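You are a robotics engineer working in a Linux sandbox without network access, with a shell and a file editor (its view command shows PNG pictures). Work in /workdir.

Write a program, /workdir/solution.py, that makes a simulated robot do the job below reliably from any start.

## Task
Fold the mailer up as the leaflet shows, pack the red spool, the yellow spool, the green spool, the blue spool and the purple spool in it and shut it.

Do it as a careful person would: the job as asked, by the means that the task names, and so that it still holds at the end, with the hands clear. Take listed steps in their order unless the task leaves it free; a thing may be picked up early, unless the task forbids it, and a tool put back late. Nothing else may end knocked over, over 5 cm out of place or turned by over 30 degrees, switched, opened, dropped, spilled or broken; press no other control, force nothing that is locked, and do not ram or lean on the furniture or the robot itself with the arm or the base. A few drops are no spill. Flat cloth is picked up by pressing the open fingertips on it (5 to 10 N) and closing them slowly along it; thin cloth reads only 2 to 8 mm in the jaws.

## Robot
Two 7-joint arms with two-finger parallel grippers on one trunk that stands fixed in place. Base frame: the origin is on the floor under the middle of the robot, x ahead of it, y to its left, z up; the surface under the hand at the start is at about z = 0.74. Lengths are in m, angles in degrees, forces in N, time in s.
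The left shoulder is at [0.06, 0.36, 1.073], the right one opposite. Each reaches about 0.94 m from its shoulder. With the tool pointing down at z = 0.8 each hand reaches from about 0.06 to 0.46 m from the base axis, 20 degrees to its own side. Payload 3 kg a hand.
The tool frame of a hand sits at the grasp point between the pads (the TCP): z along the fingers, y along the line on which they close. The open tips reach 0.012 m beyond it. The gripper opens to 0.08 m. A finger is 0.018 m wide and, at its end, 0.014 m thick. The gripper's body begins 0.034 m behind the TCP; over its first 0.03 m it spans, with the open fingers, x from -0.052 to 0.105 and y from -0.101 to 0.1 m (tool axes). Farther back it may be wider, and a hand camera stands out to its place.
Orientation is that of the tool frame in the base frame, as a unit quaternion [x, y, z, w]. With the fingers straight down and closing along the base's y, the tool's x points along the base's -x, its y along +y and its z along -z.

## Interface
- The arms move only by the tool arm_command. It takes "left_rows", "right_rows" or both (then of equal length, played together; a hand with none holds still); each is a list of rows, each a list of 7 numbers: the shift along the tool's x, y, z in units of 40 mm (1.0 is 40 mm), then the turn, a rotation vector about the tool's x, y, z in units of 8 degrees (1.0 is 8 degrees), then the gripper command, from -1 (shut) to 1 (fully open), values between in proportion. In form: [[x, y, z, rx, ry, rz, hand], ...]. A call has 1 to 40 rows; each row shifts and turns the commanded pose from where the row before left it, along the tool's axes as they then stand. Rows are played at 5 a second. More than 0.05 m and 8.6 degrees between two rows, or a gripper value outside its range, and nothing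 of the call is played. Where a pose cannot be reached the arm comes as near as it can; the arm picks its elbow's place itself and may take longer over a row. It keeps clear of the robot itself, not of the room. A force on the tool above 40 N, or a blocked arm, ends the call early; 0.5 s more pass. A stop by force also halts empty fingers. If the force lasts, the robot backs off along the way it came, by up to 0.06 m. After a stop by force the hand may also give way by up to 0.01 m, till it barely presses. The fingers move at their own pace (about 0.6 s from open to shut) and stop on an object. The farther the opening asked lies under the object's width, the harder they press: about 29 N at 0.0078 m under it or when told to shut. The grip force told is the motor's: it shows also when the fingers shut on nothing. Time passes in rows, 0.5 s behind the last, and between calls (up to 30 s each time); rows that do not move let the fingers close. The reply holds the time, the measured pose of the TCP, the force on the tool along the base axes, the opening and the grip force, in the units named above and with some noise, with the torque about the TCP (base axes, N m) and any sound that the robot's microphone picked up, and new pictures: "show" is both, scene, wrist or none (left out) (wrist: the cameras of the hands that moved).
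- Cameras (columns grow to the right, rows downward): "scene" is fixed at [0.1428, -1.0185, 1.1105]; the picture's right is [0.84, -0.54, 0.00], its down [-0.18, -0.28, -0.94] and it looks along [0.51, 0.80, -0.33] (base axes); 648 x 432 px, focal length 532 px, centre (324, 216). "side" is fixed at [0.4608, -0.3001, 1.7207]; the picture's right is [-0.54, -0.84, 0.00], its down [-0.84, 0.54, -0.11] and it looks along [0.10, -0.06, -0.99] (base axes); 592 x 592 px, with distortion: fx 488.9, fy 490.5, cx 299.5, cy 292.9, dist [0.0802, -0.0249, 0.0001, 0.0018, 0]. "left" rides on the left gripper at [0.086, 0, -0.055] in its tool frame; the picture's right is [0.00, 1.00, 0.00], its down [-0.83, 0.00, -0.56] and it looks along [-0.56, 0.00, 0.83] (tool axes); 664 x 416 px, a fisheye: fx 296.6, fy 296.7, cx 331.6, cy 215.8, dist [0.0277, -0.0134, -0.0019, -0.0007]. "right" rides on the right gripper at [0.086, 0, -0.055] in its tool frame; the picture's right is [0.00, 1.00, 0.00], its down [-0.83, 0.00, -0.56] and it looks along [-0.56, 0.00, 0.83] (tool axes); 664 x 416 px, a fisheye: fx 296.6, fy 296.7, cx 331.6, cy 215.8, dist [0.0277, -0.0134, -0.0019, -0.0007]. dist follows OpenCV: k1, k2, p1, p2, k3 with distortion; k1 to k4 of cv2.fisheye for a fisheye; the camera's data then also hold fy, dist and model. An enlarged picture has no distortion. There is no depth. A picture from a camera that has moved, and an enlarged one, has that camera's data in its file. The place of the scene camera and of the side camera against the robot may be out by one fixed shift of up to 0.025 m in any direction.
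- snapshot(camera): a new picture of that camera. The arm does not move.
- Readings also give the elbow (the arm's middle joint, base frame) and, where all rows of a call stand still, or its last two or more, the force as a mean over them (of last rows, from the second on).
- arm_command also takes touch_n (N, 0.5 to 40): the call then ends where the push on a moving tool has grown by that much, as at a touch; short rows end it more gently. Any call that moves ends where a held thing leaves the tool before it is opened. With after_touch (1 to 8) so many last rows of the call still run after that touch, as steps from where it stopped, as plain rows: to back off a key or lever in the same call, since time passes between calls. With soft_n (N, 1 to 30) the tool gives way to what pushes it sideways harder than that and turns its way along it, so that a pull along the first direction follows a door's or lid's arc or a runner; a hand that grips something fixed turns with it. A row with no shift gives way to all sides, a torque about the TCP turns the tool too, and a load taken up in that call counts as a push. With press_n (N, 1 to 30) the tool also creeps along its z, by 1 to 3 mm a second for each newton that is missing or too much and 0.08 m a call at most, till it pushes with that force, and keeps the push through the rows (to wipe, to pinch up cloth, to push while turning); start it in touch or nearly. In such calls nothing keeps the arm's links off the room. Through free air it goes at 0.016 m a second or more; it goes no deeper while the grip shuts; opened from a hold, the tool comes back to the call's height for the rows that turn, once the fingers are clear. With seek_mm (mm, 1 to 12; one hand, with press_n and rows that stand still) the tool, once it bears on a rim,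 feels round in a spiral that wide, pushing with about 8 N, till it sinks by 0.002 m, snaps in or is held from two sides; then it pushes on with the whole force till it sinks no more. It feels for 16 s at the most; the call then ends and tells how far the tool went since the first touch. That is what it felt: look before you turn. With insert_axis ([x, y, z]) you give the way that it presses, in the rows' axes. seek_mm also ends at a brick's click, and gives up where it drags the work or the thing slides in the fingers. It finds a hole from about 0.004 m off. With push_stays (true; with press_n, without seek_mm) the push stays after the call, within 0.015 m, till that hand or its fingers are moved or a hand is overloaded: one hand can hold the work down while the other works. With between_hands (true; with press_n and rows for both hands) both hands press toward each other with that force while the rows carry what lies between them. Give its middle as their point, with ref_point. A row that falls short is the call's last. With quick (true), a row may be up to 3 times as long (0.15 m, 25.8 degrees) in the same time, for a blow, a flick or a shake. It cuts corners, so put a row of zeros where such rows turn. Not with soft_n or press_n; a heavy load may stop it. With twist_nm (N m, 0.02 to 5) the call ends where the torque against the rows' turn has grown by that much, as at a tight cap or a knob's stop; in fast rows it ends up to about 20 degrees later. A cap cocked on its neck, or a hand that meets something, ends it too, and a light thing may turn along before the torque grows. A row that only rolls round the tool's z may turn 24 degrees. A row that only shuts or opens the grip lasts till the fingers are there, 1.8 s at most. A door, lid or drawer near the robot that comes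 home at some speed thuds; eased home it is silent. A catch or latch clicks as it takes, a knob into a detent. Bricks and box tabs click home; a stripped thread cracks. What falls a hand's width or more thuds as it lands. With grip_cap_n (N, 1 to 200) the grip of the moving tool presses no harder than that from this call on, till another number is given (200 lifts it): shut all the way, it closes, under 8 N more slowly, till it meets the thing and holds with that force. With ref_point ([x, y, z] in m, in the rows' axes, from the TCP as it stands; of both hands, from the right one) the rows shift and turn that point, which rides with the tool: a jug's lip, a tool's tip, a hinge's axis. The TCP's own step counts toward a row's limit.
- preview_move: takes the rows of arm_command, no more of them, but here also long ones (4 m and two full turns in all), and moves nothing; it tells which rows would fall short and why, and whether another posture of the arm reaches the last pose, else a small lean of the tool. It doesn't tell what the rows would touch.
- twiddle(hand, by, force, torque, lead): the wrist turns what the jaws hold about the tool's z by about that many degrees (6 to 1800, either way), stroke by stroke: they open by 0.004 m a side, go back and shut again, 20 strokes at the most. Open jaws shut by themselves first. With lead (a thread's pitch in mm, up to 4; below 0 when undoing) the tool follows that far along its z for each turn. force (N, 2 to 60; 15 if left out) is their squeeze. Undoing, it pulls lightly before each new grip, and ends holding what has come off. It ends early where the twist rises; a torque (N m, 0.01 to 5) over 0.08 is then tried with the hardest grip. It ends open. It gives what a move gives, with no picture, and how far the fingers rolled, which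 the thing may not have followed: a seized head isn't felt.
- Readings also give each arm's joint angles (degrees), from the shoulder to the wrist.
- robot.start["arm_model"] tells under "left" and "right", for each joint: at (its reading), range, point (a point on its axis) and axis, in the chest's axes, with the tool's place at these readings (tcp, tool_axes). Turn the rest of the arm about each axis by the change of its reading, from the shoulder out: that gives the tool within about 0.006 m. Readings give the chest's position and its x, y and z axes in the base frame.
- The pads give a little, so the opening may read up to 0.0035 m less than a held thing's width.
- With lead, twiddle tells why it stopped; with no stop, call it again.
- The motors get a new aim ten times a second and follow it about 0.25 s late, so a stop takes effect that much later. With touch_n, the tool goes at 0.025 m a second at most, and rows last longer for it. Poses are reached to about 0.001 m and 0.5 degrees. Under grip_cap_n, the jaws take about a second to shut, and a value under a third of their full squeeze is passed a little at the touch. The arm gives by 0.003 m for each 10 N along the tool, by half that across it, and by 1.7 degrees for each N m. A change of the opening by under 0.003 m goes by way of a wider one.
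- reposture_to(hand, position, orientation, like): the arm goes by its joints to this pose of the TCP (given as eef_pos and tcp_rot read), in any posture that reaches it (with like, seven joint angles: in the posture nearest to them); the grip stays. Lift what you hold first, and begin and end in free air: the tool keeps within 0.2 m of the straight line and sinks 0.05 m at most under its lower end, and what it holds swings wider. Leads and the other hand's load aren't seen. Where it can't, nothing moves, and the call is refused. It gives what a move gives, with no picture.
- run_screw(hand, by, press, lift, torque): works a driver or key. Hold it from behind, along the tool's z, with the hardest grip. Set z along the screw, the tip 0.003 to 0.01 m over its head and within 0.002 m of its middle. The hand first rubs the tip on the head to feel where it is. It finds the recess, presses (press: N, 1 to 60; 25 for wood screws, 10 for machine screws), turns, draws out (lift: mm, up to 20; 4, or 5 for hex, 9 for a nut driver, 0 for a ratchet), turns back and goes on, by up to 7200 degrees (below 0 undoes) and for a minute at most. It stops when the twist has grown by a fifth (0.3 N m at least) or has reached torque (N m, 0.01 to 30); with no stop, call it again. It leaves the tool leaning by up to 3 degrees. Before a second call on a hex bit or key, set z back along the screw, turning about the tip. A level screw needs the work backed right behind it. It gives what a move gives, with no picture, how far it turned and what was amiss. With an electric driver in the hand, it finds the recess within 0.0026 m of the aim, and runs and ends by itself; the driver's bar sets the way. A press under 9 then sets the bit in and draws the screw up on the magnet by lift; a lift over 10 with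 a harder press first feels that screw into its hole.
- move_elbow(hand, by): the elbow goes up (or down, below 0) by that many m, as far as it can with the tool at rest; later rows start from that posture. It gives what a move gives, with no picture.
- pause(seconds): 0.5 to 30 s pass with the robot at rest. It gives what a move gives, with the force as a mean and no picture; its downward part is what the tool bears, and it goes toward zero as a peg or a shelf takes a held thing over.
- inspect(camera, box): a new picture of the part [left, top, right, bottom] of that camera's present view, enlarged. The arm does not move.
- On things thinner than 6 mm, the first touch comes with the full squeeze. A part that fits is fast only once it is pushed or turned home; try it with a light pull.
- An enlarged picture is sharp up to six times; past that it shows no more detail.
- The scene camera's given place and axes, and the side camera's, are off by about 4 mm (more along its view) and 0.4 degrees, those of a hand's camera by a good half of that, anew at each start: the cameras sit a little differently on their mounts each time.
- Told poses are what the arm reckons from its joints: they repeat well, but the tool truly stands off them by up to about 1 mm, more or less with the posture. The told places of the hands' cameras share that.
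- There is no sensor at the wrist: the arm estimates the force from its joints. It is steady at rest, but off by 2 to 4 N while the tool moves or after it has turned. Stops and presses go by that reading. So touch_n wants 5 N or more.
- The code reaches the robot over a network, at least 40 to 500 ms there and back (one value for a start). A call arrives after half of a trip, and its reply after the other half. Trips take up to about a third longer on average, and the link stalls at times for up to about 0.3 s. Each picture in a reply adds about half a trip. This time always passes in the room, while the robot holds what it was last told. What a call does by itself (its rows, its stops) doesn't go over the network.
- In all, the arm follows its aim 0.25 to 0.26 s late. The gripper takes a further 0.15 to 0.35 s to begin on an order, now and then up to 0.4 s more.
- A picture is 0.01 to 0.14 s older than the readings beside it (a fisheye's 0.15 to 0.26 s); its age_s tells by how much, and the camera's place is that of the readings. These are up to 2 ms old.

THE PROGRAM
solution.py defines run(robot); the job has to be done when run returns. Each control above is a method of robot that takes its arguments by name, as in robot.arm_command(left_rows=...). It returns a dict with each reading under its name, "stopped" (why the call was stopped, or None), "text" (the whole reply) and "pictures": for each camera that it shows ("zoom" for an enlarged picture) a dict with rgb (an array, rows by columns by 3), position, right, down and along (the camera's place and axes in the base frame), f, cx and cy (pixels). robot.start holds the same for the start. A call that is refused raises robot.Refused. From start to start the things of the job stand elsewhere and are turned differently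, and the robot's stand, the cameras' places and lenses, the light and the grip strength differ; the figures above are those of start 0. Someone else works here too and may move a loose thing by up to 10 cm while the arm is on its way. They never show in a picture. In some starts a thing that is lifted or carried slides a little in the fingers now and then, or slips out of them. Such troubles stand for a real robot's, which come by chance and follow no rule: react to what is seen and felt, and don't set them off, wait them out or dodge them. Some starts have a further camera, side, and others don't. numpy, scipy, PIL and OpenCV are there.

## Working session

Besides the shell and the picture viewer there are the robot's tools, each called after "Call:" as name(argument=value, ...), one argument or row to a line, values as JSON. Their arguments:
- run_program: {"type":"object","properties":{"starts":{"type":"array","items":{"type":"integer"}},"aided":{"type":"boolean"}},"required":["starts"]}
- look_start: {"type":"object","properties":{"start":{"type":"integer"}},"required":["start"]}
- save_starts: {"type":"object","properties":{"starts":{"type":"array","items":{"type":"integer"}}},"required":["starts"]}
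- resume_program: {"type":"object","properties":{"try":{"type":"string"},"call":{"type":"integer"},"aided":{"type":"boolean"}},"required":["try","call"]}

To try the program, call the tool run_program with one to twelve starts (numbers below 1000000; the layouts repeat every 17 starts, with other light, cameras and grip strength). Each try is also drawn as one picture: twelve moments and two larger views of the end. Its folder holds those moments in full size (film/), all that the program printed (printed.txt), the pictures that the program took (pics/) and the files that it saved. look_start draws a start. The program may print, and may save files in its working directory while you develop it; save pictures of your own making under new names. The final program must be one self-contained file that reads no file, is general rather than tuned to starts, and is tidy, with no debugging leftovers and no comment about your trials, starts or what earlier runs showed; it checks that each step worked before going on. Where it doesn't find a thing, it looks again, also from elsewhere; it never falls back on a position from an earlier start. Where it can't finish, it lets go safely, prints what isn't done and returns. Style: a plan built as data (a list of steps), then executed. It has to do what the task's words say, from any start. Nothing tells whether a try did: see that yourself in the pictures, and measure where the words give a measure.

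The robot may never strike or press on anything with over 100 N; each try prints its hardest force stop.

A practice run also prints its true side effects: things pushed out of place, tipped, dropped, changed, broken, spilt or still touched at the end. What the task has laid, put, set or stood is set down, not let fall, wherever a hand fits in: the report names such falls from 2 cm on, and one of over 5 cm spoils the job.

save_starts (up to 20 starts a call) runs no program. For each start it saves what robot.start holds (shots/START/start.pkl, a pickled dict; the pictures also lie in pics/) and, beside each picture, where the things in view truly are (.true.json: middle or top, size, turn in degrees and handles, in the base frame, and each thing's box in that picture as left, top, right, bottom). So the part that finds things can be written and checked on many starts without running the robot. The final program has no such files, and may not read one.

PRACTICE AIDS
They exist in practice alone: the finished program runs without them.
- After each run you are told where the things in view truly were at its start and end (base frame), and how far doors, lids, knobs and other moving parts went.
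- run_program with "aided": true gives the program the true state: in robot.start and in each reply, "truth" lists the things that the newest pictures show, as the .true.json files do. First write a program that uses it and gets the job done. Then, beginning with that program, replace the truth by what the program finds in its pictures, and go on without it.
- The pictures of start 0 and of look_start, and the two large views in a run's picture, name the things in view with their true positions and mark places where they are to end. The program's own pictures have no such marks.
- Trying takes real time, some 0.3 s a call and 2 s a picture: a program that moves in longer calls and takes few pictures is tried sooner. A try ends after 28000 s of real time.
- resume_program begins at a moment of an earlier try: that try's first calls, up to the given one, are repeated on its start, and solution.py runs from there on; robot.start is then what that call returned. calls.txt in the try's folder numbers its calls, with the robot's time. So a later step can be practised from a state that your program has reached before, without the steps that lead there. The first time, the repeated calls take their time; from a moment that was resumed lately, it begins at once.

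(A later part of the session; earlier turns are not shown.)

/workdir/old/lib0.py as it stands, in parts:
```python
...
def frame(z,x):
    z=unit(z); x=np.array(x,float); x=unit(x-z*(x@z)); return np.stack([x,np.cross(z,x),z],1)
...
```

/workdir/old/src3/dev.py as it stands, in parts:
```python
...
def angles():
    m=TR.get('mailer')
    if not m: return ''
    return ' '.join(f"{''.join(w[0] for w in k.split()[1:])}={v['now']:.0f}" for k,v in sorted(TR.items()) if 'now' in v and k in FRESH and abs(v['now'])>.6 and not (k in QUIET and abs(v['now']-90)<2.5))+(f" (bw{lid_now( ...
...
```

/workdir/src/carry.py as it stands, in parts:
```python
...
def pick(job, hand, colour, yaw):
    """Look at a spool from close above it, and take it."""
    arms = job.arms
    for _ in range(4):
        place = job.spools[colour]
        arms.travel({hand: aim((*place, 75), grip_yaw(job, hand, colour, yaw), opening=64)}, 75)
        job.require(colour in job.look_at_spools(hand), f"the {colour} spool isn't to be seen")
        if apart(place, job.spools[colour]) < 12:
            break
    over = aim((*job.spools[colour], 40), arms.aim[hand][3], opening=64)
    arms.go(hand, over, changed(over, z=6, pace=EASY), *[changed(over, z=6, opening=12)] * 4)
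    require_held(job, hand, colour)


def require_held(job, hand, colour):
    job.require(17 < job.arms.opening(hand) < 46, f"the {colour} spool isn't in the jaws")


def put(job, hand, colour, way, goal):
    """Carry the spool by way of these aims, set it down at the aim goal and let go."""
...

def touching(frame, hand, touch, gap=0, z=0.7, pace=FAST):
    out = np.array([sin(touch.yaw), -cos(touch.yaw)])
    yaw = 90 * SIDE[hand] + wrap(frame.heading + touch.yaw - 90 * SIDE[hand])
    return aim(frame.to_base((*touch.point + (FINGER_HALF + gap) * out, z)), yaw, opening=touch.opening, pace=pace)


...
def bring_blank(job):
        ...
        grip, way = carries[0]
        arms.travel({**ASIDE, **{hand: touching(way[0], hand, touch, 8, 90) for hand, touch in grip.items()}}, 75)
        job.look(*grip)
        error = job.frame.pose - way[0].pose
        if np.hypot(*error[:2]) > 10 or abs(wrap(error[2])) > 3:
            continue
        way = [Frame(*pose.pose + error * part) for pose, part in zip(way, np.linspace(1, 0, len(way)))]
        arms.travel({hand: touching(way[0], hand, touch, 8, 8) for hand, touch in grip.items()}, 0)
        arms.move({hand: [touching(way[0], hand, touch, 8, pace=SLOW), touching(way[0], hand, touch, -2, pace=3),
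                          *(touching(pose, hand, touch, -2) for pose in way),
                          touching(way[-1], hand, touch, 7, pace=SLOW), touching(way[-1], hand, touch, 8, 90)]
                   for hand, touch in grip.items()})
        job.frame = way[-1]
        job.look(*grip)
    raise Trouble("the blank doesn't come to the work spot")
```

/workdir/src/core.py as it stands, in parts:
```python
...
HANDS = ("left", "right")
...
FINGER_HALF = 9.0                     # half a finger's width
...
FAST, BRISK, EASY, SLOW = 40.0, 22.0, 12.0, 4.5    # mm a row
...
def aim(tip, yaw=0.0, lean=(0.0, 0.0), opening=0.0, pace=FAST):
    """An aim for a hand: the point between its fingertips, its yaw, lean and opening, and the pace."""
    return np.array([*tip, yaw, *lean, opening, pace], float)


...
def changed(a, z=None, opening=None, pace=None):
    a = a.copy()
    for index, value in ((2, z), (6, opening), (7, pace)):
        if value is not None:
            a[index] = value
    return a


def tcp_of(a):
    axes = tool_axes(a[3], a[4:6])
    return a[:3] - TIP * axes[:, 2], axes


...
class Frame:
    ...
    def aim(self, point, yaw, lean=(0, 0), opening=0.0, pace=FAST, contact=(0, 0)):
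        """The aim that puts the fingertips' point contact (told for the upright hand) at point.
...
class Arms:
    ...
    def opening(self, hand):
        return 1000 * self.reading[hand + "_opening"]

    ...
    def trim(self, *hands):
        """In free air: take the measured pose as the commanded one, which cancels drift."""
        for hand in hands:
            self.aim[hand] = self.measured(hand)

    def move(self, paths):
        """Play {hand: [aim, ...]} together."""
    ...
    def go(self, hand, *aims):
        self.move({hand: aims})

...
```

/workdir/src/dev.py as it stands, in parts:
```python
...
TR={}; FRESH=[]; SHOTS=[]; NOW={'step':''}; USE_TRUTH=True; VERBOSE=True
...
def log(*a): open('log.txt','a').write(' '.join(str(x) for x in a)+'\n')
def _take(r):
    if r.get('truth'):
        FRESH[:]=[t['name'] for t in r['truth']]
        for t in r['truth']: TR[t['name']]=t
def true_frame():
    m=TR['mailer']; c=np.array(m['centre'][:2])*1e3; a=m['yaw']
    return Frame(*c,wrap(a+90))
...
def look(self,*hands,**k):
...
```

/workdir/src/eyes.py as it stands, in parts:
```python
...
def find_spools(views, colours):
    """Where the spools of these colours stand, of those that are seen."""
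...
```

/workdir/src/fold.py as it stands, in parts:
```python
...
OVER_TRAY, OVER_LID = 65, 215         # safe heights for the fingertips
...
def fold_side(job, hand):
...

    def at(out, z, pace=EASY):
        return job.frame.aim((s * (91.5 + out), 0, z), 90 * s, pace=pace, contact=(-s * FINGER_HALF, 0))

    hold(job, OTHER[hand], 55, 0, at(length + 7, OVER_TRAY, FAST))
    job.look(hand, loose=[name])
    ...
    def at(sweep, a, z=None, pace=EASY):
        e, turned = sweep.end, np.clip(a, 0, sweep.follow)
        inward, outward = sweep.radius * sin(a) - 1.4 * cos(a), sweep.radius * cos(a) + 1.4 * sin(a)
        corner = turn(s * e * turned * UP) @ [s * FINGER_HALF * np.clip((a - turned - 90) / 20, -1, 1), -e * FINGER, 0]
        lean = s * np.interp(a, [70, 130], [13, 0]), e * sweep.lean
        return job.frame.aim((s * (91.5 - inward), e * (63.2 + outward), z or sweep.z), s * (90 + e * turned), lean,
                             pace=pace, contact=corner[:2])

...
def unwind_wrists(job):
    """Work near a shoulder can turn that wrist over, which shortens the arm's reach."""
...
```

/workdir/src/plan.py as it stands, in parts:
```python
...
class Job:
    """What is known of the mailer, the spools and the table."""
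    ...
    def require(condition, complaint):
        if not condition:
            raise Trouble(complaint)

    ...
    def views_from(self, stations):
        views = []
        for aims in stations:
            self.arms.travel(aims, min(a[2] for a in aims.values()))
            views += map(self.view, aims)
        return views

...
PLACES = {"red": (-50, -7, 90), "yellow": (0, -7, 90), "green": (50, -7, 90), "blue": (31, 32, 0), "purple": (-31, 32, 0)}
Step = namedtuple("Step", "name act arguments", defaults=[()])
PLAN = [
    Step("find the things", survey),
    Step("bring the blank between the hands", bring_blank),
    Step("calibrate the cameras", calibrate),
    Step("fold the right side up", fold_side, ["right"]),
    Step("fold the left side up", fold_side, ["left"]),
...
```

```bash
cd /workdir && cat src/plan.py src/dev.py mk lg calls ld.py mont.py x1.py
```

```text
# ---------------------------------------------------------------- the job

class Job:
    """What is known of the mailer, the spools and the table."""

    def __init__(self, robot):
        self.arms = Arms(robot)
        self.frame = None
        self.spot = None
        self.angles = dict.fromkeys(CREASES, 0.0)
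        self.spools = {}
        self.cluttered = None
        self.mounts = {hand: np.zeros(6) for hand in HANDS}
        self.wood = {hand: View(hand, robot.start["pictures"][hand], {}).wood for hand in HANDS}

    @staticmethod
    def require(condition, complaint):
        if not condition:
            raise Trouble(complaint)

    def state(self):
        return np.r_[self.frame.pose, [self.angles[name] for name in CREASES]]

    def take(self, state):
        self.frame, self.angles = Frame(*state[:2], wrap(state[2])), dict(zip(CREASES, state[3:]))

    def view(self, hand):
        picture = self.arms.note(self.arms.robot.snapshot(camera=hand))["pictures"][hand]
        view = View(hand, picture, {h: self.arms.measured(h) for h in HANDS}, self.wood[hand])
        view.mount(self.mounts[hand])
        return view

    def views_from(self, stations):
        views = []
        for aims in stations:
            self.arms.travel(aims, min(a[2] for a in aims.values()))
            views += map(self.view, aims)
        return views

    def look(self, *hands, loose=(), expect=()):
        self.angles.update(expect)
        doubt = [4, 4, 2, *(8 if name in loose or self.angles[name] else 0 for name in CREASES)]
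        state, _, self.agreement = fit([self.view(hand) for hand in hands], self.state(), self.mounts, doubt)
        self.take(state)

    def look_at_spools(self, hand):
        """Note the spools that stand near this hand, and tell which they are."""
        view = self.view(hand)
        seen = {colour: place for colour, place in find_spools([view], PLACES).items()
                if apart(place, view.eye) < 1.2 * view.eye[2]}
        self.spools.update(seen)
        return seen

    def spool_cells(self, but=None, radius=19):
        cells = np.zeros(GRID.shape[:2], bool)
        for colour, place in self.spools.items():
            if colour != but:
                cells |= distance_from(place) < radius
        return cells

    def is_packed(self, colour):
        x, y, _ = self.frame.from_base([*self.spools[colour], 0])
        return abs(x) < 66 and -45 < y < 49


def survey(job):
    """Find the blank, the spools and the free part of the table, from several places."""
    views = job.views_from([{"left": aim((420, -60, 290), 0, opening=80), "right": aim((400, -480, 290), 0, opening=80)},
                            {"left": aim((600, -80, 290), -70, opening=80), "right": aim((620, -560, 290), 70, opening=80)}])
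    flat = np.zeros(len(CREASES))
    fits = [fit(views, np.r_[pose, flat], job.mounts, np.r_[10, 10, 5, flat], 1)
            for pose in search(views, np.r_[560, -330, 0, flat], (210, 270, 180))]
    state, mounts, agreement = max(fits, key=lambda result: result[2])
    job.require(agreement > 0.7, "the flat mailer isn't to be seen")
    job.take(state)
    job.mounts = mounts
    for view in views:
        view.mount(mounts[view.hand])
    job.spools = find_spools(views, PLACES)
    job.require(len(job.spools) == len(PLACES), "a spool isn't to be seen")
    job.cluttered = find_clutter(views, (room_from(cover(job.frame, BLANK)) < 6) | job.spool_cells(radius=30))


def calibrate(job):
    """See the flat blank from three sides with each hand, which tells how the cameras sit on their mounts."""
    views = job.views_from([{hand: job.frame.aim((s * x, y, 130), s * yaw) for hand, s in SIDE.items()}
                            for x, y, yaw in ((125, 170, 150), (110, 40, 90), (130, -40, 20))])
    state, mounts, agreement = fit(views, job.state(), job.mounts, np.r_[5, 5, 2, np.zeros(len(CREASES))], 1)
    job.require(agreement > 0.7, "the flat mailer isn't where it was put")
    job.take(state)
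    job.mounts = mounts


# Where each spool goes in the box, and the yaw of the hand that sets it down.
PLACES = {"red": (-50, -7, 90), "yellow": (0, -7, 90), "green": (50, -7, 90), "blue": (31, 32, 0), "purple": (-31, 32, 0)}

Step = namedtuple("Step", "name act arguments", defaults=[()])
PLAN = [
    Step("find the things", survey),
    Step("bring the blank between the hands", bring_blank),
    Step("calibrate the cameras", calibrate),
    Step("fold the right side up", fold_side, ["right"]),
    Step("fold the left side up", fold_side, ["left"]),
    Step("fold the left ears in", fold_ears, ["left"]),
    Step("fold the right ears in", fold_ears, ["right"]),
    Step("lift the front wall", lift_front),
    Step("roll the inner wall over", roll_front),
    Step("seat the tabs", seat_front),
    Step("raise the back wall and the lid", raise_lid),
    Step("fold the wings and the flap in", fold_wings_and_flap),
    *(Step(f"pack the {colour} spool", pack, [colour, *place]) for colour, place in PLACES.items()),
    Step("shut the lid", shut),
]


# ---- development helpers (aided) ----
import pickle, traceback
np.set_printoptions(precision=1,suppress=True,linewidth=200)
TR={}; FRESH=[]; SHOTS=[]; NOW={'step':''}; USE_TRUTH=True; VERBOSE=True
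TN={k:'mailer '+k.replace('wing','lid wing').replace('flap','lid flap') for k in CREASES}
AB={k:''.join(w[0] for w in k.split()) for k in CREASES}
def log(*a): open('log.txt','a').write(' '.join(str(x) for x in a)+'\n')
def _take(r):
    if r.get('truth'):
        FRESH[:]=[t['name'] for t in r['truth']]
        for t in r['truth']: TR[t['name']]=t
def true_frame():
    m=TR['mailer']; c=np.array(m['centre'][:2])*1e3; a=m['yaw']
    return Frame(*c,wrap(a+90))
def true_state():
    ang={k:TR.get(TN[k],{}).get('now',0) for k in CREASES}
    if 'mailer back wall' not in FRESH and 'mailer lid' in FRESH:
        p=true_frame().from_base(np.array(TR['mailer lid']['pivot'])*1e3-TABLE_Z*UP); ang['back wall']=np.degrees(np.arctan2(p[2]-1.4,p[1]-66.5)); TR.setdefault('mailer back wall',{})['now']=ang['back wall']
    return np.r_[true_frame().pose,[ang[k] for k in CREASES]]
def show(st,fresh=True):
    return f"{st[0]:.0f},{st[1]:.0f},{st[2]:.0f} "+' '.join(f"{AB[k]}{v:.0f}" for k,v in zip(CREASES,st[3:]) if abs(v)>1.5 and not (k in TRAY and abs(v-90)<2.5) and (not fresh or TN[k] in FRESH or k=='back wall'))
_note=Arms.note; CALLS=[0]
def note(self,r):
    _take(r); CALLS[0]+=1
    if r.get('stopped'): log('  STOP',r['stopped'][:130])
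    extra=[l for l in r.get('text','').split('\n') if l and not l.startswith(('t:','left_','right_','chest','left joints','right joints','stopped in','stops so far')) and 'times; it has' not in l]
    _note(self,r)
    if not r.get('pictures'):
        if extra: log('  TEXT',' / '.join(extra)[:200])
        if VERBOSE and NOW.get('job') and NOW['job'].frame:
            fr=true_frame() if 'mailer' in TR else NOW['job'].frame
            log(f" .{CALLS[0]} {self.reading['t']:.0f}s",show(true_state())+f" t{TR['mailer']['tilt']}" if 'mailer' in TR else '',*[f"| {fr.from_base(self.measured(h)[:3]).round()} F{(self.force(h)@fr.axes).round()} o{self.opening(h):.0f} j{self.reading[h+'_joint angles'][4]:.0f}" for h in HANDS])
    return r
Arms.note=note
_view=Job.view
def view(self,hand):
    v=_view(self,hand); p=dict(v.picture); p['rgb']=cv2.imencode('.png',p['rgb'])[1]
    rec=dict(step=NOW['step'],call=CALLS[0],hand=hand,picture=p,hands=v.hands,wood=v.wood,mount=self.mounts[hand],truth=true_state() if 'mailer' in TR else None,spools={c:np.array(TR[c+' spool']['centre'])*1e3 for c in PLACES if c+' spool' in TR},prior=self.state() if self.frame else None,look=NOW.get('look'))
    pickle.dump(rec,open('looks.pkl','ab')); return v
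Job.view=view
_look=Job.look
def look(self,*hands,**k):
    NOW['look']=(CALLS[0],k)
    try: _look(self,*hands,**k)
    except Trouble as e:
        log('  LOOK TROUBLE',e)
        if not USE_TRUTH: raise
    finally: NOW['look']=None
    st=self.state()
    if 'mailer' in TR:
        t=true_state(); log(f'  look{CALLS[0]}',*[h[0] for h in hands],f'{self.agreement:.2f} err',(st-t)[:3],show(st,False))
        if USE_TRUTH: self.take(t)
    else: log(f'  look{CALLS[0]}',*[h[0] for h in hands],f'{self.agreement:.2f}',show(st,False))
Job.look=look
_las=Job.look_at_spools
def las(self,hand):
    seen=_las(self,hand); log('  spools',hand[0],*[f"{c}{p-np.array(TR[c+' spool']['centre'][:2])*1e3 if c+' spool' in TR else p.round()}" for c,p in seen.items()]); return seen
Job.look_at_spools=las
def run_steps(robot,first=0,last=99,setup=None):
    _take(robot.start); job=NOW['job']=Job(robot)
    try:
        if setup: setup(job)
        for step in PLAN[first:last]:
            NOW['step']=step.name; log('##',step.name,CALLS[0],round(job.arms.reading['t']))
            unwind_wrists(job); step.act(job,*step.arguments)
            if step.act in (survey,calibrate): log('  mounts',*job.mounts.values(),'err',job.frame.pose-true_frame().pose if 'mailer' in TR else '')
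            if step.act is bring_blank: log('  spot',job.spot.pose)
    except Trouble as e: log('TROUBLE',e,[(f.name,f.lineno) for f in traceback.extract_tb(e.__traceback__)])
    except Exception: log(traceback.format_exc()[-900:])
#!/bin/sh
cd /workdir; cat src/core.py src/model.py src/eyes.py src/fold.py src/carry.py src/plan.py src/dev.py $1 > solution.py; python3 -c "exec(open('solution.py').read())"
#!/bin/bash
cat $(ls -d /workdir/runs/${1}* | tail -1)/log.txt | sed 's/  */ /g; s/\[ /[/g; s/\. / /g; s/\.\]/]/g'
#!/bin/sh
d=$(ls -d /workdir/runs/${1:-}* | tail -1); echo $d; tail -n ${2:-40} $d/calls.txt | tr '\n' ';' | sed 's/ s arm_command//g'; echo
import os,time,sys
from tab import *
for f in ('model','eyes','fold','carry'): exec(open(f'/workdir/src/{f}.py').read())
np.set_printoptions(precision=1,suppress=True,linewidth=220)
COL=['red','yellow','green','blue','purple']
class R_:
    def __init__(s,st): s.start=st
def draw(view,state,k=1,reach=2.5):
    im=cv2.resize(np.ascontiguousarray(view.picture['rgb'][...,::-1]),None,fx=k,fy=k,interpolation=cv2.INTER_CUBIC); sh=Shape(state); e=find_edges(view,sh,reach)
    for p,o,n in zip(view.project(sh.marks[e.marks]),e.offsets,e.noise): cv2.circle(im,tuple(int(v) for v in ((p+.5)*k-.5)*16),20,(0,255,0) if abs(o/n)<2.5 else (0,0,255),-1,cv2.LINE_AA,4)
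    return im
def sheet(ims,cols,f='tmp/a.png'):
    ims=list(ims)
    while len(ims)%cols: ims.append(ims[0]*0)
    cv2.imwrite(f,np.vstack([np.hstack(ims[i:i+cols]) for i in range(0,len(ims),cols)]))
import sys,glob,cv2,numpy as np,os
# usage: mont.py [run|-] pattern cols width [from to]
run=sys.argv[1]; run=sorted(glob.glob('runs/*'))[-1] if run=='-' else glob.glob(f'runs/{run}*')[0]
fs=sorted(glob.glob(f'{run}/{sys.argv[2]}.png')); cols=int(sys.argv[3]); w=int(sys.argv[4])
if len(sys.argv)>5: fs=[fs[int(i)] for i in sys.argv[5].split(',')] if ',' in sys.argv[5] else fs[int(sys.argv[5]):int(sys.argv[6]) if len(sys.argv)>6 else None]
ims=[]
for f in fs:
    a=cv2.imread(f); a=cv2.resize(a,(w,int(a.shape[0]*w/a.shape[1])),interpolation=cv2.INTER_AREA); cv2.putText(a,os.path.basename(f)[:-4],(3,14),0,.45,(0,255,255),1); ims.append(a)
rows=[]
for i in range(0,len(ims),cols):
    r=ims[i:i+cols]; h=max(a.shape[0] for a in r); o=np.zeros((h,w*cols,3),'u1')
    for j,a in enumerate(r): o[:a.shape[0],j*w:j*w+w]=a
    rows.append(o)
cv2.imwrite('tmp/a.png',np.vstack(rows)); print(run,len(fs))
def run(robot): run_steps(robot)
```

```bash
cd /workdir && for s in 17 31 20; do echo "=== $s"; ./lg 040_start$s | tail -n 22 | cut -c1-260; done
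```

```text
=== 17
 .10 16s 587,-308,-180 t0 | [208 55 6] F[-1 -0 -3] o37 j-11 | [-311 157 215] F[-0 1 -2] o70 j-2
 .11 18s 587,-308,-180 t0 | [392 32 54] F[-0 -0 -2] o37 j-9 | [-311 157 215] F[1 0 -3] o70 j-2
 .12 22s 587,-308,-180 t0 | [392 31 74] F[-2 1 -2] o44 j-8 | [-311 157 215] F[0 0 -0] o70 j-2
 spools l purple[-1.1 0.6]
 .14 24s 587,-308,-180 t0 | [559 136 213] F[-2 -0 -2] o70 j4 | [-311 157 215] F[-0 1 -0] o70 j-2
 .15 28s 587,-308,-180 t0 | [559 136 213] F[-1 0 -2] o70 j4 | [139 -180 72] F[-1 -0 -1] o64 j-5
 spools r blue[-1.5 -2.2]
 .17 32s 587,-308,-180 t0 | [559 136 213] F[-1 0 -2] o70 j4 | [136 -180 7] F[1 2 -2] o36 j-6
 .18 34s 587,-308,-180 t0 | [559 136 213] F[-2 0 -2] o70 j4 | [359 -73 55] F[-1 0 -2] o36 j-7
 .19 38s 587,-308,-180 t0 | [559 136 213] F[-2 1 -3] o70 j4 | [360 -72 76] F[1 1 -1] o44 j-7
 spools r blue[0 -0.8] purple[-0.7 -2 ]
 .21 42s 587,-308,-180 t0 | [153 4 90] F[-1 0 -2] o70 j-15 | [-154 1 90] F[-0 1 0] o69 j-8
 look23 l r 0.99 err [-0.6 -0.8 0.4] 586,-309,-180 
 .24 44s 587,-308,-180 t0 | [154 -1 8] F[-2 1 -2] o70 j-17 | [-153 -0 9] F[-1 0 -1] o69 j-11
 .25 52s 550,-179,-130 t0 | [154 2 90] F[-2 2 -1] o70 j-5 | [-153 -2 88] F[1 2 -2] o69 j-20
 look27 l r 0.83 err [-0.6 -0.9 0.6] 549,-180,-129 
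 .28 56s 550,-179,-130 t0 | [-0 -183 90] F[-1 2 -2] o76 j-19 | [0 288 91] F[-1 -0 -1] o76 j7
 look30 l r 0.98 err [-0.2 -0.9 0.4] 550,-180,-130 ls-2 rs-2
 .31 58s 550,-179,-130 t0 | [0 -182 7] F[-1 2 -2] o76 j-21 | [-0 288 8] F[-0 -0 -1] o76 j-25
 STOP stopped in row 30 (left hand): the force on the tool passed its limit at 40 N (the readings are from after the stop); the commande
 .32 65s 498,-170,-69 t0 | [-1 -174 0] F[0 -1 -2] o76 j-9 | [0 280 1] F[0 1 -1] o76 j-34
TROUBLE stopped in row 30 (left hand): the force on the tool passed its limit at 40 N (the readings are from after the stop); the commanded pose is now the measured one [('run_steps', 1182), ('bring_blank', 994), ('move', 165)]
=== 31
 .10 18s 518,-468,32 t0 | [-192 219 7] F[2 -1 -4] o37 j-5 | [82 -155 214] F[4 2 -1] o70 j-1
 .11 20s 518,-468,32 t0 | [-319 297 54] F[-1 0 -4] o37 j-2 | [82 -155 214] F[4 1 -2] o70 j-1
 .12 24s 518,-468,32 t0 | [-319 297 74] F[0 -2 -4] o45 j-3 | [82 -155 214] F[4 1 -1] o70 j-1
 spools l purple[2.8 -0.4]
 .14 26s 518,-468,32 t0 | [-319 297 75] F[0 -2 -5] o45 j-3 | [83 -156 215] F[4 1 -1] o70 j-2
 .15 29s 518,-468,32 t0 | [-173 120 75] F[-0 0 -2] o64 j-5 | [83 -155 215] F[4 0 -0] o70 j-2
 spools l blue[2.6 0.2]
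 .17 32s 518,-468,32 t0 | [-173 119 6] F[1 1 -4] o37 j-5 | [83 -155 215] F[3 0 -0] o70 j-2
 .18 35s 518,-468,32 t0 | [-368 241 53] F[2 -1 -3] o37 j-2 | [83 -155 215] F[5 -0 -1] o70 j-2
 .19 38s 518,-468,32 t0 | [-368 242 74] F[0 0 -4] o45 j-3 | [83 -155 215] F[3 1 -1] o70 j-2
 spools l blue[2.3 0.2] purple[-1.1 1.1]
 .21 42s 518,-468,32 t0 | [-645 323 213] F[3 0 -5] o70 j-1 | [152 47 91] F[6 2 -5] o70 j-2
 look22 r 0.97 err [1.4 2 0.2] 519,-466,32 
 .23 44s 518,-468,32 t0 | [-646 323 213] F[3 -1 -3] o70 j-1 | [154 44 8] F[5 1 -3] o70 j-3
 .24 49s 492,-418,30 t0 | [-600 298 213] F[2 -1 -3] o70 j-1 | [152 45 90] F[5 -1 -5] o70 j-3
 look25 r 0.96 err [2.4 2.4 0.2] 494,-416,30 
 .26 54s 492,-418,30 t0 | [-156 -3 88] F[0 0 -6] o70 j-11 | [154 -1 90] F[6 1 -4] o70 j-2
 look28 l r 0.82 err [4 -1.7 0.1] 496,-420,30 rs8
 .29 57s 492,-418,30 t0 | [-152 0 8] F[0 1 -5] o70 j-11 | [154 -0 8] F[5 2 -4] o70 j-4
 STOP stopped in row 22 (right hand): the force on the tool passed its limit at 40 N (the readings are from after the stop); the command
 .30 62s 492,-292,9 t0 | [-146 -1 1] F[-0 -1 -7] o70 j-17 | [144 0 0] F[3 3 -2] o70 j3
TROUBLE stopped in row 22 (right hand): the force on the tool passed its limit at 40 N (the readings are from after the stop); the commanded pose is now the measured one [('run_steps', 1182), ('bring_blank', 994), ('move', 165)]
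=== 20
 .38 66s 455,-221,4 t0 | [-109 40 130] F[-1 -2 -3] o0 j-8 | [110 40 130] F[1 -0 3] o0 j-1
 .41 70s 455,-221,4 t0 | [-130 -40 130] F[-1 -1 -2] o0 j0 | [131 -40 131] F[2 0 0] o0 j4
 mounts [2.3 -2.5 -0.2 -0.3 -0.2 -0.6] [-0.4 -3.4 0.2 -0.3 -0.1 -0 ] err [0.6 0.9 -0.2]
## fold the right side up 43 70
 .44 74s 455,-221,4 t0 | [-47 1 14] F[-2 -2 -1] o0 j-9 | [151 0 64] F[-0 0 3] o0 j-5
 .45 76s 456,-221,4 t0 | [-46 0 5] F[-5 -3 13] o0 j-9 | [151 -1 64] F[-0 1 3] o0 j-5
 look46 r 0.98 err [0.1 1.5 -0.3] 456,-219,4 
 .47 77s 456,-221,4 t0 | [-46 0 5] F[-5 -4 13] o0 j-9 | [153 -0 6] F[1 -2 4] o0 j-11
 .48 82s 456,-221,4 rs20 t0 | [-47 0 5] F[-9 -5 15] o0 j-9 | [144 -0 16] F[-1 0 4] o0 j-11
 .49 86s 456,-221,4 rs137 rbe-4 rfe-4 t0 | [-47 0 5] F[-8 -4 14] o0 j-9 | [75 0 27] F[7 -2 10] o0 j-11
 .50 91s 456,-221,4 rs138 rbe-7 rfe-8 t0 | [-47 0 5] F[-8 -4 14] o0 j-9 | [74 0 26] F[6 -1 9] o0 j-11
 .51 93s 456,-221,4 rs79 t0 | [-47 0 5] F[-7 -3 13] o0 j-9 | [145 -0 65] F[-0 0 3] o0 j-6
 look52 r 0.83 err [1.2 -0.7 0.2] 457,-222,4 rs77
## fold the left side up 52 93
 .53 96s 455,-220,4 rs79 t0 | [-151 -0 65] F[-2 -1 -2] o0 j-10 | [47 1 15] F[1 0 4] o0 j20
 .54 98s 455,-221,4 rs79 t0 | [-152 -0 65] F[-2 -2 -2] o0 j-10 | [47 1 4] F[0 -8 26] o0 j19
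 look55 l 0.98 err [1.9 0 -0.1] 457,-221,4 rs79
 .56 99s 456,-221,4 rs79 t0 | [-152 -1 7] F[-2 -3 -2] o0 j-13 | [46 0 4] F[-0 -6 25] o0 j19
 .57 104s 457,-223,4 ls19 rs79 t0 | [-147 -2 15] F[-1 -2 -2] o0 j-13 | [47 1 5] F[5 -3 24] o0 j19
 TEXT left hand out of reach, approached as far as the arm can: row 14 (row 14: the arm would meet the other arm; short by 0.003 m and 0.0 degrees)
 .58 108s 457,-223,4 ls109 rs79 t0 | [-91 -2 34] F[-5 -1 -1] o0 j-12 | [47 1 5] F[4 -2 23] o0 j19
TROUBLE a pose is out of reach [('run_steps', 1182), ('fold_side', 561), ('go', 170), ('move', 165)]
```

```bash
cd /workdir && ls runs/040_start20 runs/040_start20/film && cat kin.py dry.py tab.py
```

```text
runs/040_start20:
calls.txt
film
film.png
log.txt
looks.pkl
pics
printed.txt
solution.py

runs/040_start20/film:
00_0s.png
01_12s.png
02_18s.png
03_28s.png
04_34s.png
05_47s.png
06_54s.png
07_66s.png
08_74s.png
09_91s.png
10_97s.png
11_108s.png
import pickle,numpy as np
from scipy.optimize import least_squares
exec(open('/workdir/src/core.py').read())
np.set_printoptions(precision=0,suppress=True,linewidth=200)
_s=pickle.load(open('/workdir/shots/9/start.pkl','rb')); M=_s['arm_model']; CH=np.array([0,0,1073.1-740])
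def fk(h,q,pts=False):
    m=M[h]; R=np.eye(3); t=np.zeros(3); P=[]
    for a,q0,p,ax in zip(q,m['at'],m['point'],m['axis']):
        p=np.array(p)*1e3; r=turn(np.array(ax)*(a-q0)); P.append(R@p+t+CH); t=t+R@(p-r@p); R=R@r
    out=R@(np.array(m['tcp'])*1e3)+t+CH,R@np.array(m['tool_axes']).T
    return (*out,P) if pts else out
HOME={'right':[10,25,0,130,0,25,10],'left':[50,45,0,100,0,33,50]}
def ik(h,p,R,q0=None,w=.02):
    lo,hi=np.array(M[h]['range']).T; q0=np.clip(HOME[h] if q0 is None else q0,lo+1,hi-1)
    def f(q):
        pp,RR=fk(h,q); return np.r_[pp-p,5*Rotation.from_matrix(R.T@RR).as_rotvec(degrees=True),w*(q-q0),2*((q-(lo+hi)/2)/(hi-lo)*2)**8]
    r=least_squares(f,q0,bounds=(lo,hi)); return r.x,np.linalg.norm(r.fun[:6]),min((r.x-lo).min(),(hi-r.x).min())
if __name__=='__main__':
    print(fk('right',[49.8,31.1,-34.5,125.8,-146.3,-32.5,79.9],True))
    fr=Frame(475,-200,0)
    for h,pt,yaw,lean in (('right',(15,-185,0),90,(0,0)),('right',(0,-230,20),90,(0,0)),('right',(0,-60,5),90,(0,0)),('right',(145,0,0),90,(0,0)),('right',(120,-110,14),90,(15,-17)),('right',(120,110,14),90,(15,17)),('right',(60,60,14),90,(0,17)),('right',(45,290,0),90,(0,0)),('left',(-145,0,0),-90,(0,0)),('left',(-62,185,0),-90,(-12,0)),('left',(-30,-70,48),0,(0,-20)),('left',(-60,60,14),-90,(0,17))):
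        q,e,m=ik(h,*tcp_of(fr.aim(pt,yaw,lean))); print(h,pt,yaw,lean,q,round(e,1),round(m))
# dry run of the folding steps: records aims, checks IK and footprint
import sys,pickle,numpy as np
from kin import *
for f in ('model','fold'): exec(open(f'src/{f}.py').read())
class FA(Arms):
    def __init__(s): s.aim={h:aim([470,-200-200*SIDE[h],100],90*SIDE[h]) for h in HANDS}; s.rec=[]; s.tag=''
    def trim(s,*h): pass
    def wait(s,t): s.rec.append((s.tag,None,t))
    def opening(s,h): return 9
    def force(s,h): return np.zeros(3)
    def measured(s,h): return s.aim[h]
    def move(s,paths):
        for i in range(max(map(len, paths.values()))):
            g={h:p[min(i,len(p)-1)] for h,p in paths.items()}; n=max(s.row_count(s.aim[h],g[h]) for h in g)
            tr={h:np.linspace(s.aim[h],g[h],n+1)[1:] for h in g}
            for k in range(n):
                for h in g: s.aim[h]=changed(tr[h][k],opening=g[h][6],pace=FAST)
                s.rec.append((s.tag,dict(s.aim),.2))
        s.rec.append((s.tag,None,.8))
class FJ:
    def __init__(s,fr): s.frame=fr; s.arms=FA(); s.angles={k:0 for k in PANELS}
    def look(s,*h,loose=(),expect={}): s.angles.update(expect)
    def require(s,*a): pass
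def dry(pose):
    j=FJ(Frame(*pose))
    for f,*a in [(fold_side,'right'),(fold_side,'left'),(fold_ears,'left'),(fold_ears,'right'),(lift_front,),(roll_front,),(seat_front,),(raise_lid,),(fold_wings_and_flap,),(shut,)]:
        j.arms.tag=f.__name__+' '+' '.join(a); f(j,*a)
    return j
def boxes(o): return [((-9,9),(-o/2-14.5,o/2+14.5),(-6,12)),((-10,10),(-o/2-25,o/2+25),(-34,-24)),((-22,22),(-100,100),(-95,-34)),((-52,-28),(-30,30),(-80,-45)),((70,105),(-17,17),(-75,-45)),((-45,45),(-45,45),(-280,-100))]
def pts(a):
    p,R=tcp_of(a); return p+np.vstack([np.array(np.meshgrid(*[np.linspace(*r,3) for r in b])).reshape(3,-1).T for b in boxes(a[6])])@R.T
if __name__=='__main__':
    j=dry((500,-200,0)); tags=list(dict.fromkeys(r[0] for r in j.arms.rec))
    import cv2
    im=np.full((350,400,3),255,'u1')
    for t in tags:
        P=j.frame.from_base(np.vstack([pts(r[1][h]) for r in j.arms.rec if r[0]==t and r[1] for h in HANDS]))
        P=np.vstack([P,[0,0,0]]); lo=P[P[:,2]<28]; mid=P[P[:,2]<50]; k=np.argmax(P[:,1]-.3*P[:,2])
        print(t,round(sum(r[2] for r in j.arms.rec if r[0]==t)),'s <28',lo.min(0)[:2],lo.max(0)[:2],'<50',mid.min(0)[:2],mid.max(0)[:2],'leaf',P[k])
        for Q,c in((mid,(255,150,0)),(lo,(0,0,255))):
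            for q in Q: cv2.circle(im,(int(200+q[0]/2),int(190-q[1]/2)),1,c,-1)
    for p in PANELS.values(): cv2.polylines(im,[np.int32(np.array(p.outline)*[.5,-.5]+[200,190])],True,(0,0,0))
    cv2.imwrite('tmp/a.png',cv2.resize(im,None,fx=1.5,fy=1.5))
    for pose in ((445,-200,4),(495,-200,4),(495,-250,4),(495,-240,0),(455,-290,0),(475,-290,0),(465,-310,4)):
        j=dry(pose); out=[]
        for h in HANDS:
            D=[]
            for t,a,_ in j.arms.rec:
                if a:
                    p,R=tcp_of(a[h]); v=p-210*R[:,2]-[*SHOULDER[h],333]; ax=v@R[:,2]; D.append((np.hypot(np.linalg.norm(v-ax*R[:,2])-88,ax),t))
            out+=[h,f'{min(D)[0]:.0f} {min(D)[1]}',f'{max(D)[0]:.0f} {max(D)[1]}']
        print(pose,*out,round(apart(j.frame.to_base((-45,215,0)),SHOULDER['left'])))
import json,glob,numpy as np,pickle
exec(open('src/core.py').read())
def truth(n):
    T={}
    for f in glob.glob(f'shots/{n}/pics/*.true.json'):
        d=json.load(open(f))
        for t in (d if isinstance(d,list) else d['things']): T[t['name']]=t
    return T
if __name__=='__main__':
  np.set_printoptions(precision=0,suppress=True)
  for n in range(17):
    T=truth(n); m=T['mailer']; fr=Frame(m['centre'][0]*1e3,m['centre'][1]*1e3,m['yaw']+90)
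    L=fr.to_base([-146,48,0]); c=fr.to_base([0,53,0]); s=pickle.load(open(f'shots/{n}/start.pkl','rb'))
    print(n,fr.pose,'mid',c[:2],'Ld',int(np.hypot(L[0]-60,L[1]-360)),*[k[0]+str(np.array(T[k+' spool']['centre'][:2])*1e3) for k in('red','yellow','green','blue','purple') if k+' spool' in T],'side' in s['pictures'],[k for k in T if 'mailer' not in k and 'spool' not in k])
```

View /workdir/runs/040_start20/film/11_108s.png

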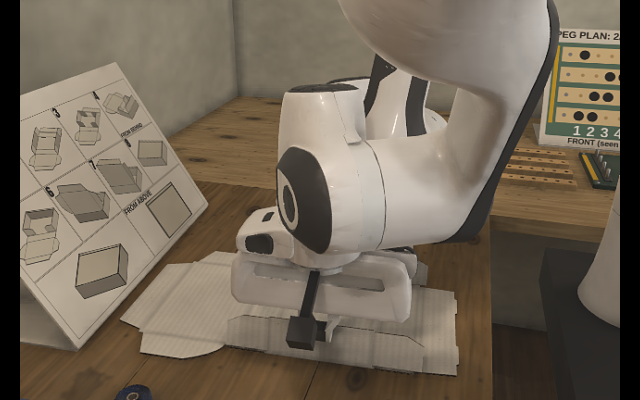

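```bash
cd /workdir && python3 - <<'E'
import re
def sub(f,a,b,n=1):
    s=open(f).read(); assert s.count(a)>=1,(f,a); open(f,'w').write(s.replace(a,b) if n==0 else s.replace(a,b,n))
open('ed.py','w').write('''def sub(f,a,b):
    f='/workdir/src/'+f+'.py'; s=open(f).read(); assert s.count(a)==1,(f,s.count(a),a); open(f,'w').write(s.replace(a,b))
def between(f,a,z,b):
    """replace from a up to (not including) z"""
    f='/workdir/src/'+f+'.py'; s=open(f).read(); assert s.count(a)==1,(f,s.count(a),a); i=s.index(a); j=s.index(z,i+1) if z else len(s); open(f,'w').write(s[:i]+b+s[j:])
''')
from ed import *
sub('fold','''    def at(out, z, pace=EASY):
        return job.frame.aim((s * (91.5 + out), 0, z), 90 * s, pace=pace, contact=(-s * FINGER_HALF, 0))
''','''    def at(out, z, pace=EASY):
        lean = s * np.interp(out, [-14, 5], [12, 0]), 0
        return job.frame.aim((s * (91.5 + out), 0, z), 90 * s, lean, pace=pace, contact=(-s * FINGER_HALF, 0))
''')
sub('carry','gap=0, z=0.7, pace=FAST','gap=0, z=0.9, pace=FAST')
sub('carry','*(touching(pose, hand, touch, -2) for pose in way),','*(touching(pose, hand, touch, -1.5, pace=6) for pose in way),')
sub('carry','touching(way[0], hand, touch, -2, pace=3)','touching(way[0], hand, touch, -1.5, pace=3)')
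sub('carry','''    arms.go(hand, over, changed(over, z=6, pace=EASY), *[changed(over, z=6, opening=12)] * 4)
''','''    arms.go(hand, over, changed(over, z=6, pace=EASY), *[changed(over, z=6, opening=12)] * 4)
    job.picked[hand] = colour, arms.aim[hand]
''')
sub('carry','''def require_held(job, hand, colour):
    job.require(17 < job.arms.opening(hand) < 46, f"the {colour} spool isn't in the jaws")
''','''def has_spool(arms, hand):
    return arms.aim[hand][6] == 12 and 17 < arms.opening(hand) < 46


def require_held(job, hand, colour):
    job.require(has_spool(job.arms, hand), f"the {colour} spool isn't in the jaws")
''')
sub('plan','''        self.spools = {}
''','''        self.spools = {}
        self.picked = {}
''')
sub('plan','8 if name in loose or self.angles[name] else 0','8 if name in loose or self.angles[name] > 4 else 0')
open('src/plan.py','a').write('''

def let_go(job):
    """Put back a spool that is still held, release the card, and back both hands out the way they point."""
    arms = job.arms
    for hand in HANDS:
        if has_spool(arms, hand):
            colour, place = job.picked[hand]
            put(job, hand, colour, [changed(place, z=70)], place)
    paths = {}
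    for hand, now in arms.aim.items():
        free = changed(now, opening=34 if 1 < arms.opening(hand) < 34 else None, pace=EASY)
        back = free.copy()
        back[:3] -= 80 * tcp_of(now)[1][:, 2] * (now[2] < OVER_LID - 5)
        paths[hand] = [free, free, free, back, changed(back, z=max(back[2], OVER_LID), pace=FAST)]
    arms.move(paths)
    arms.trim(*HANDS)


def find_again(job):
    """Look for the mailer and the spools anew, from higher up."""
    views = job.views_from([{"left": aim((450, -40, 290), -30, opening=80), "right": aim((430, -450, 290), 30, opening=80)}])
    job.look(*HANDS)
    job.spools.update(find_spools(views, PLACES))


def attempt(job, step):
    """Do a step. After a mishap let go, look again and start it anew. Tells whether it is done."""
    for mishaps in range(3):
        try:
            if mishaps:
                let_go(job)
                if job.frame:
                    find_again(job)
            unwind_wrists(job)
            step.act(job, *step.arguments)
            return True
        except (Trouble, job.arms.robot.Refused) as trouble:
            print(f"Couldn't {step.name}: {trouble}")
    return False


def run(robot):
    job, left_to_do = Job(robot), list(PLAN)
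    while left_to_do and attempt(job, left_to_do[0]):
        left_to_do.pop(0)
    if left_to_do:
        print("Not done:", "; ".join(step.name for step in left_to_do))
    attempt(job, Step("take the hands away", let_go))
''')
between('dev','def run_steps',None,'''_attempt=attempt
def print(*a):
    import builtins,sys
    e=sys.exc_info()[1]
    log('TROUBLE',*[str(x)[:150] for x in a],[(f.name,f.lineno) for f in traceback.extract_tb(e.__traceback__)][1:] if e else '')
def attempt(job,step):
    NOW['step']=step.name; NOW['job']=job; log('##',step.name,CALLS[0],round(job.arms.reading['t']))
    ok=_attempt(job,step)
    if ok and step.act in (survey,calibrate): log('  mounts',*job.mounts.values(),'err',job.frame.pose-true_frame().pose if 'mailer' in TR else '')
    if ok and step.act is bring_blank: log('  spot',job.spot.pose)
    if ok: pickle.dump((step.name,CALLS[0],{k:(v.pose if isinstance(v,Frame) else v) for k,v in vars(job).items() if k!='arms'},job.arms.aim),open('jobs.pkl','ab'))
    return ok
_run=run
def run(robot):
    _take(robot.start)
    try: _run(robot)
    except Exception: log(traceback.format_exc()[-900:])
''')
E
cat > mk <<'E'
#!/bin/sh
cd /workdir; cat src/core.py src/model.py src/eyes.py src/fold.py src/carry.py src/plan.py src/dev.py $1 > solution.py; python3 -c "exec(open('solution.py').read())"
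E
./mk; nproc
```

```text
2
```

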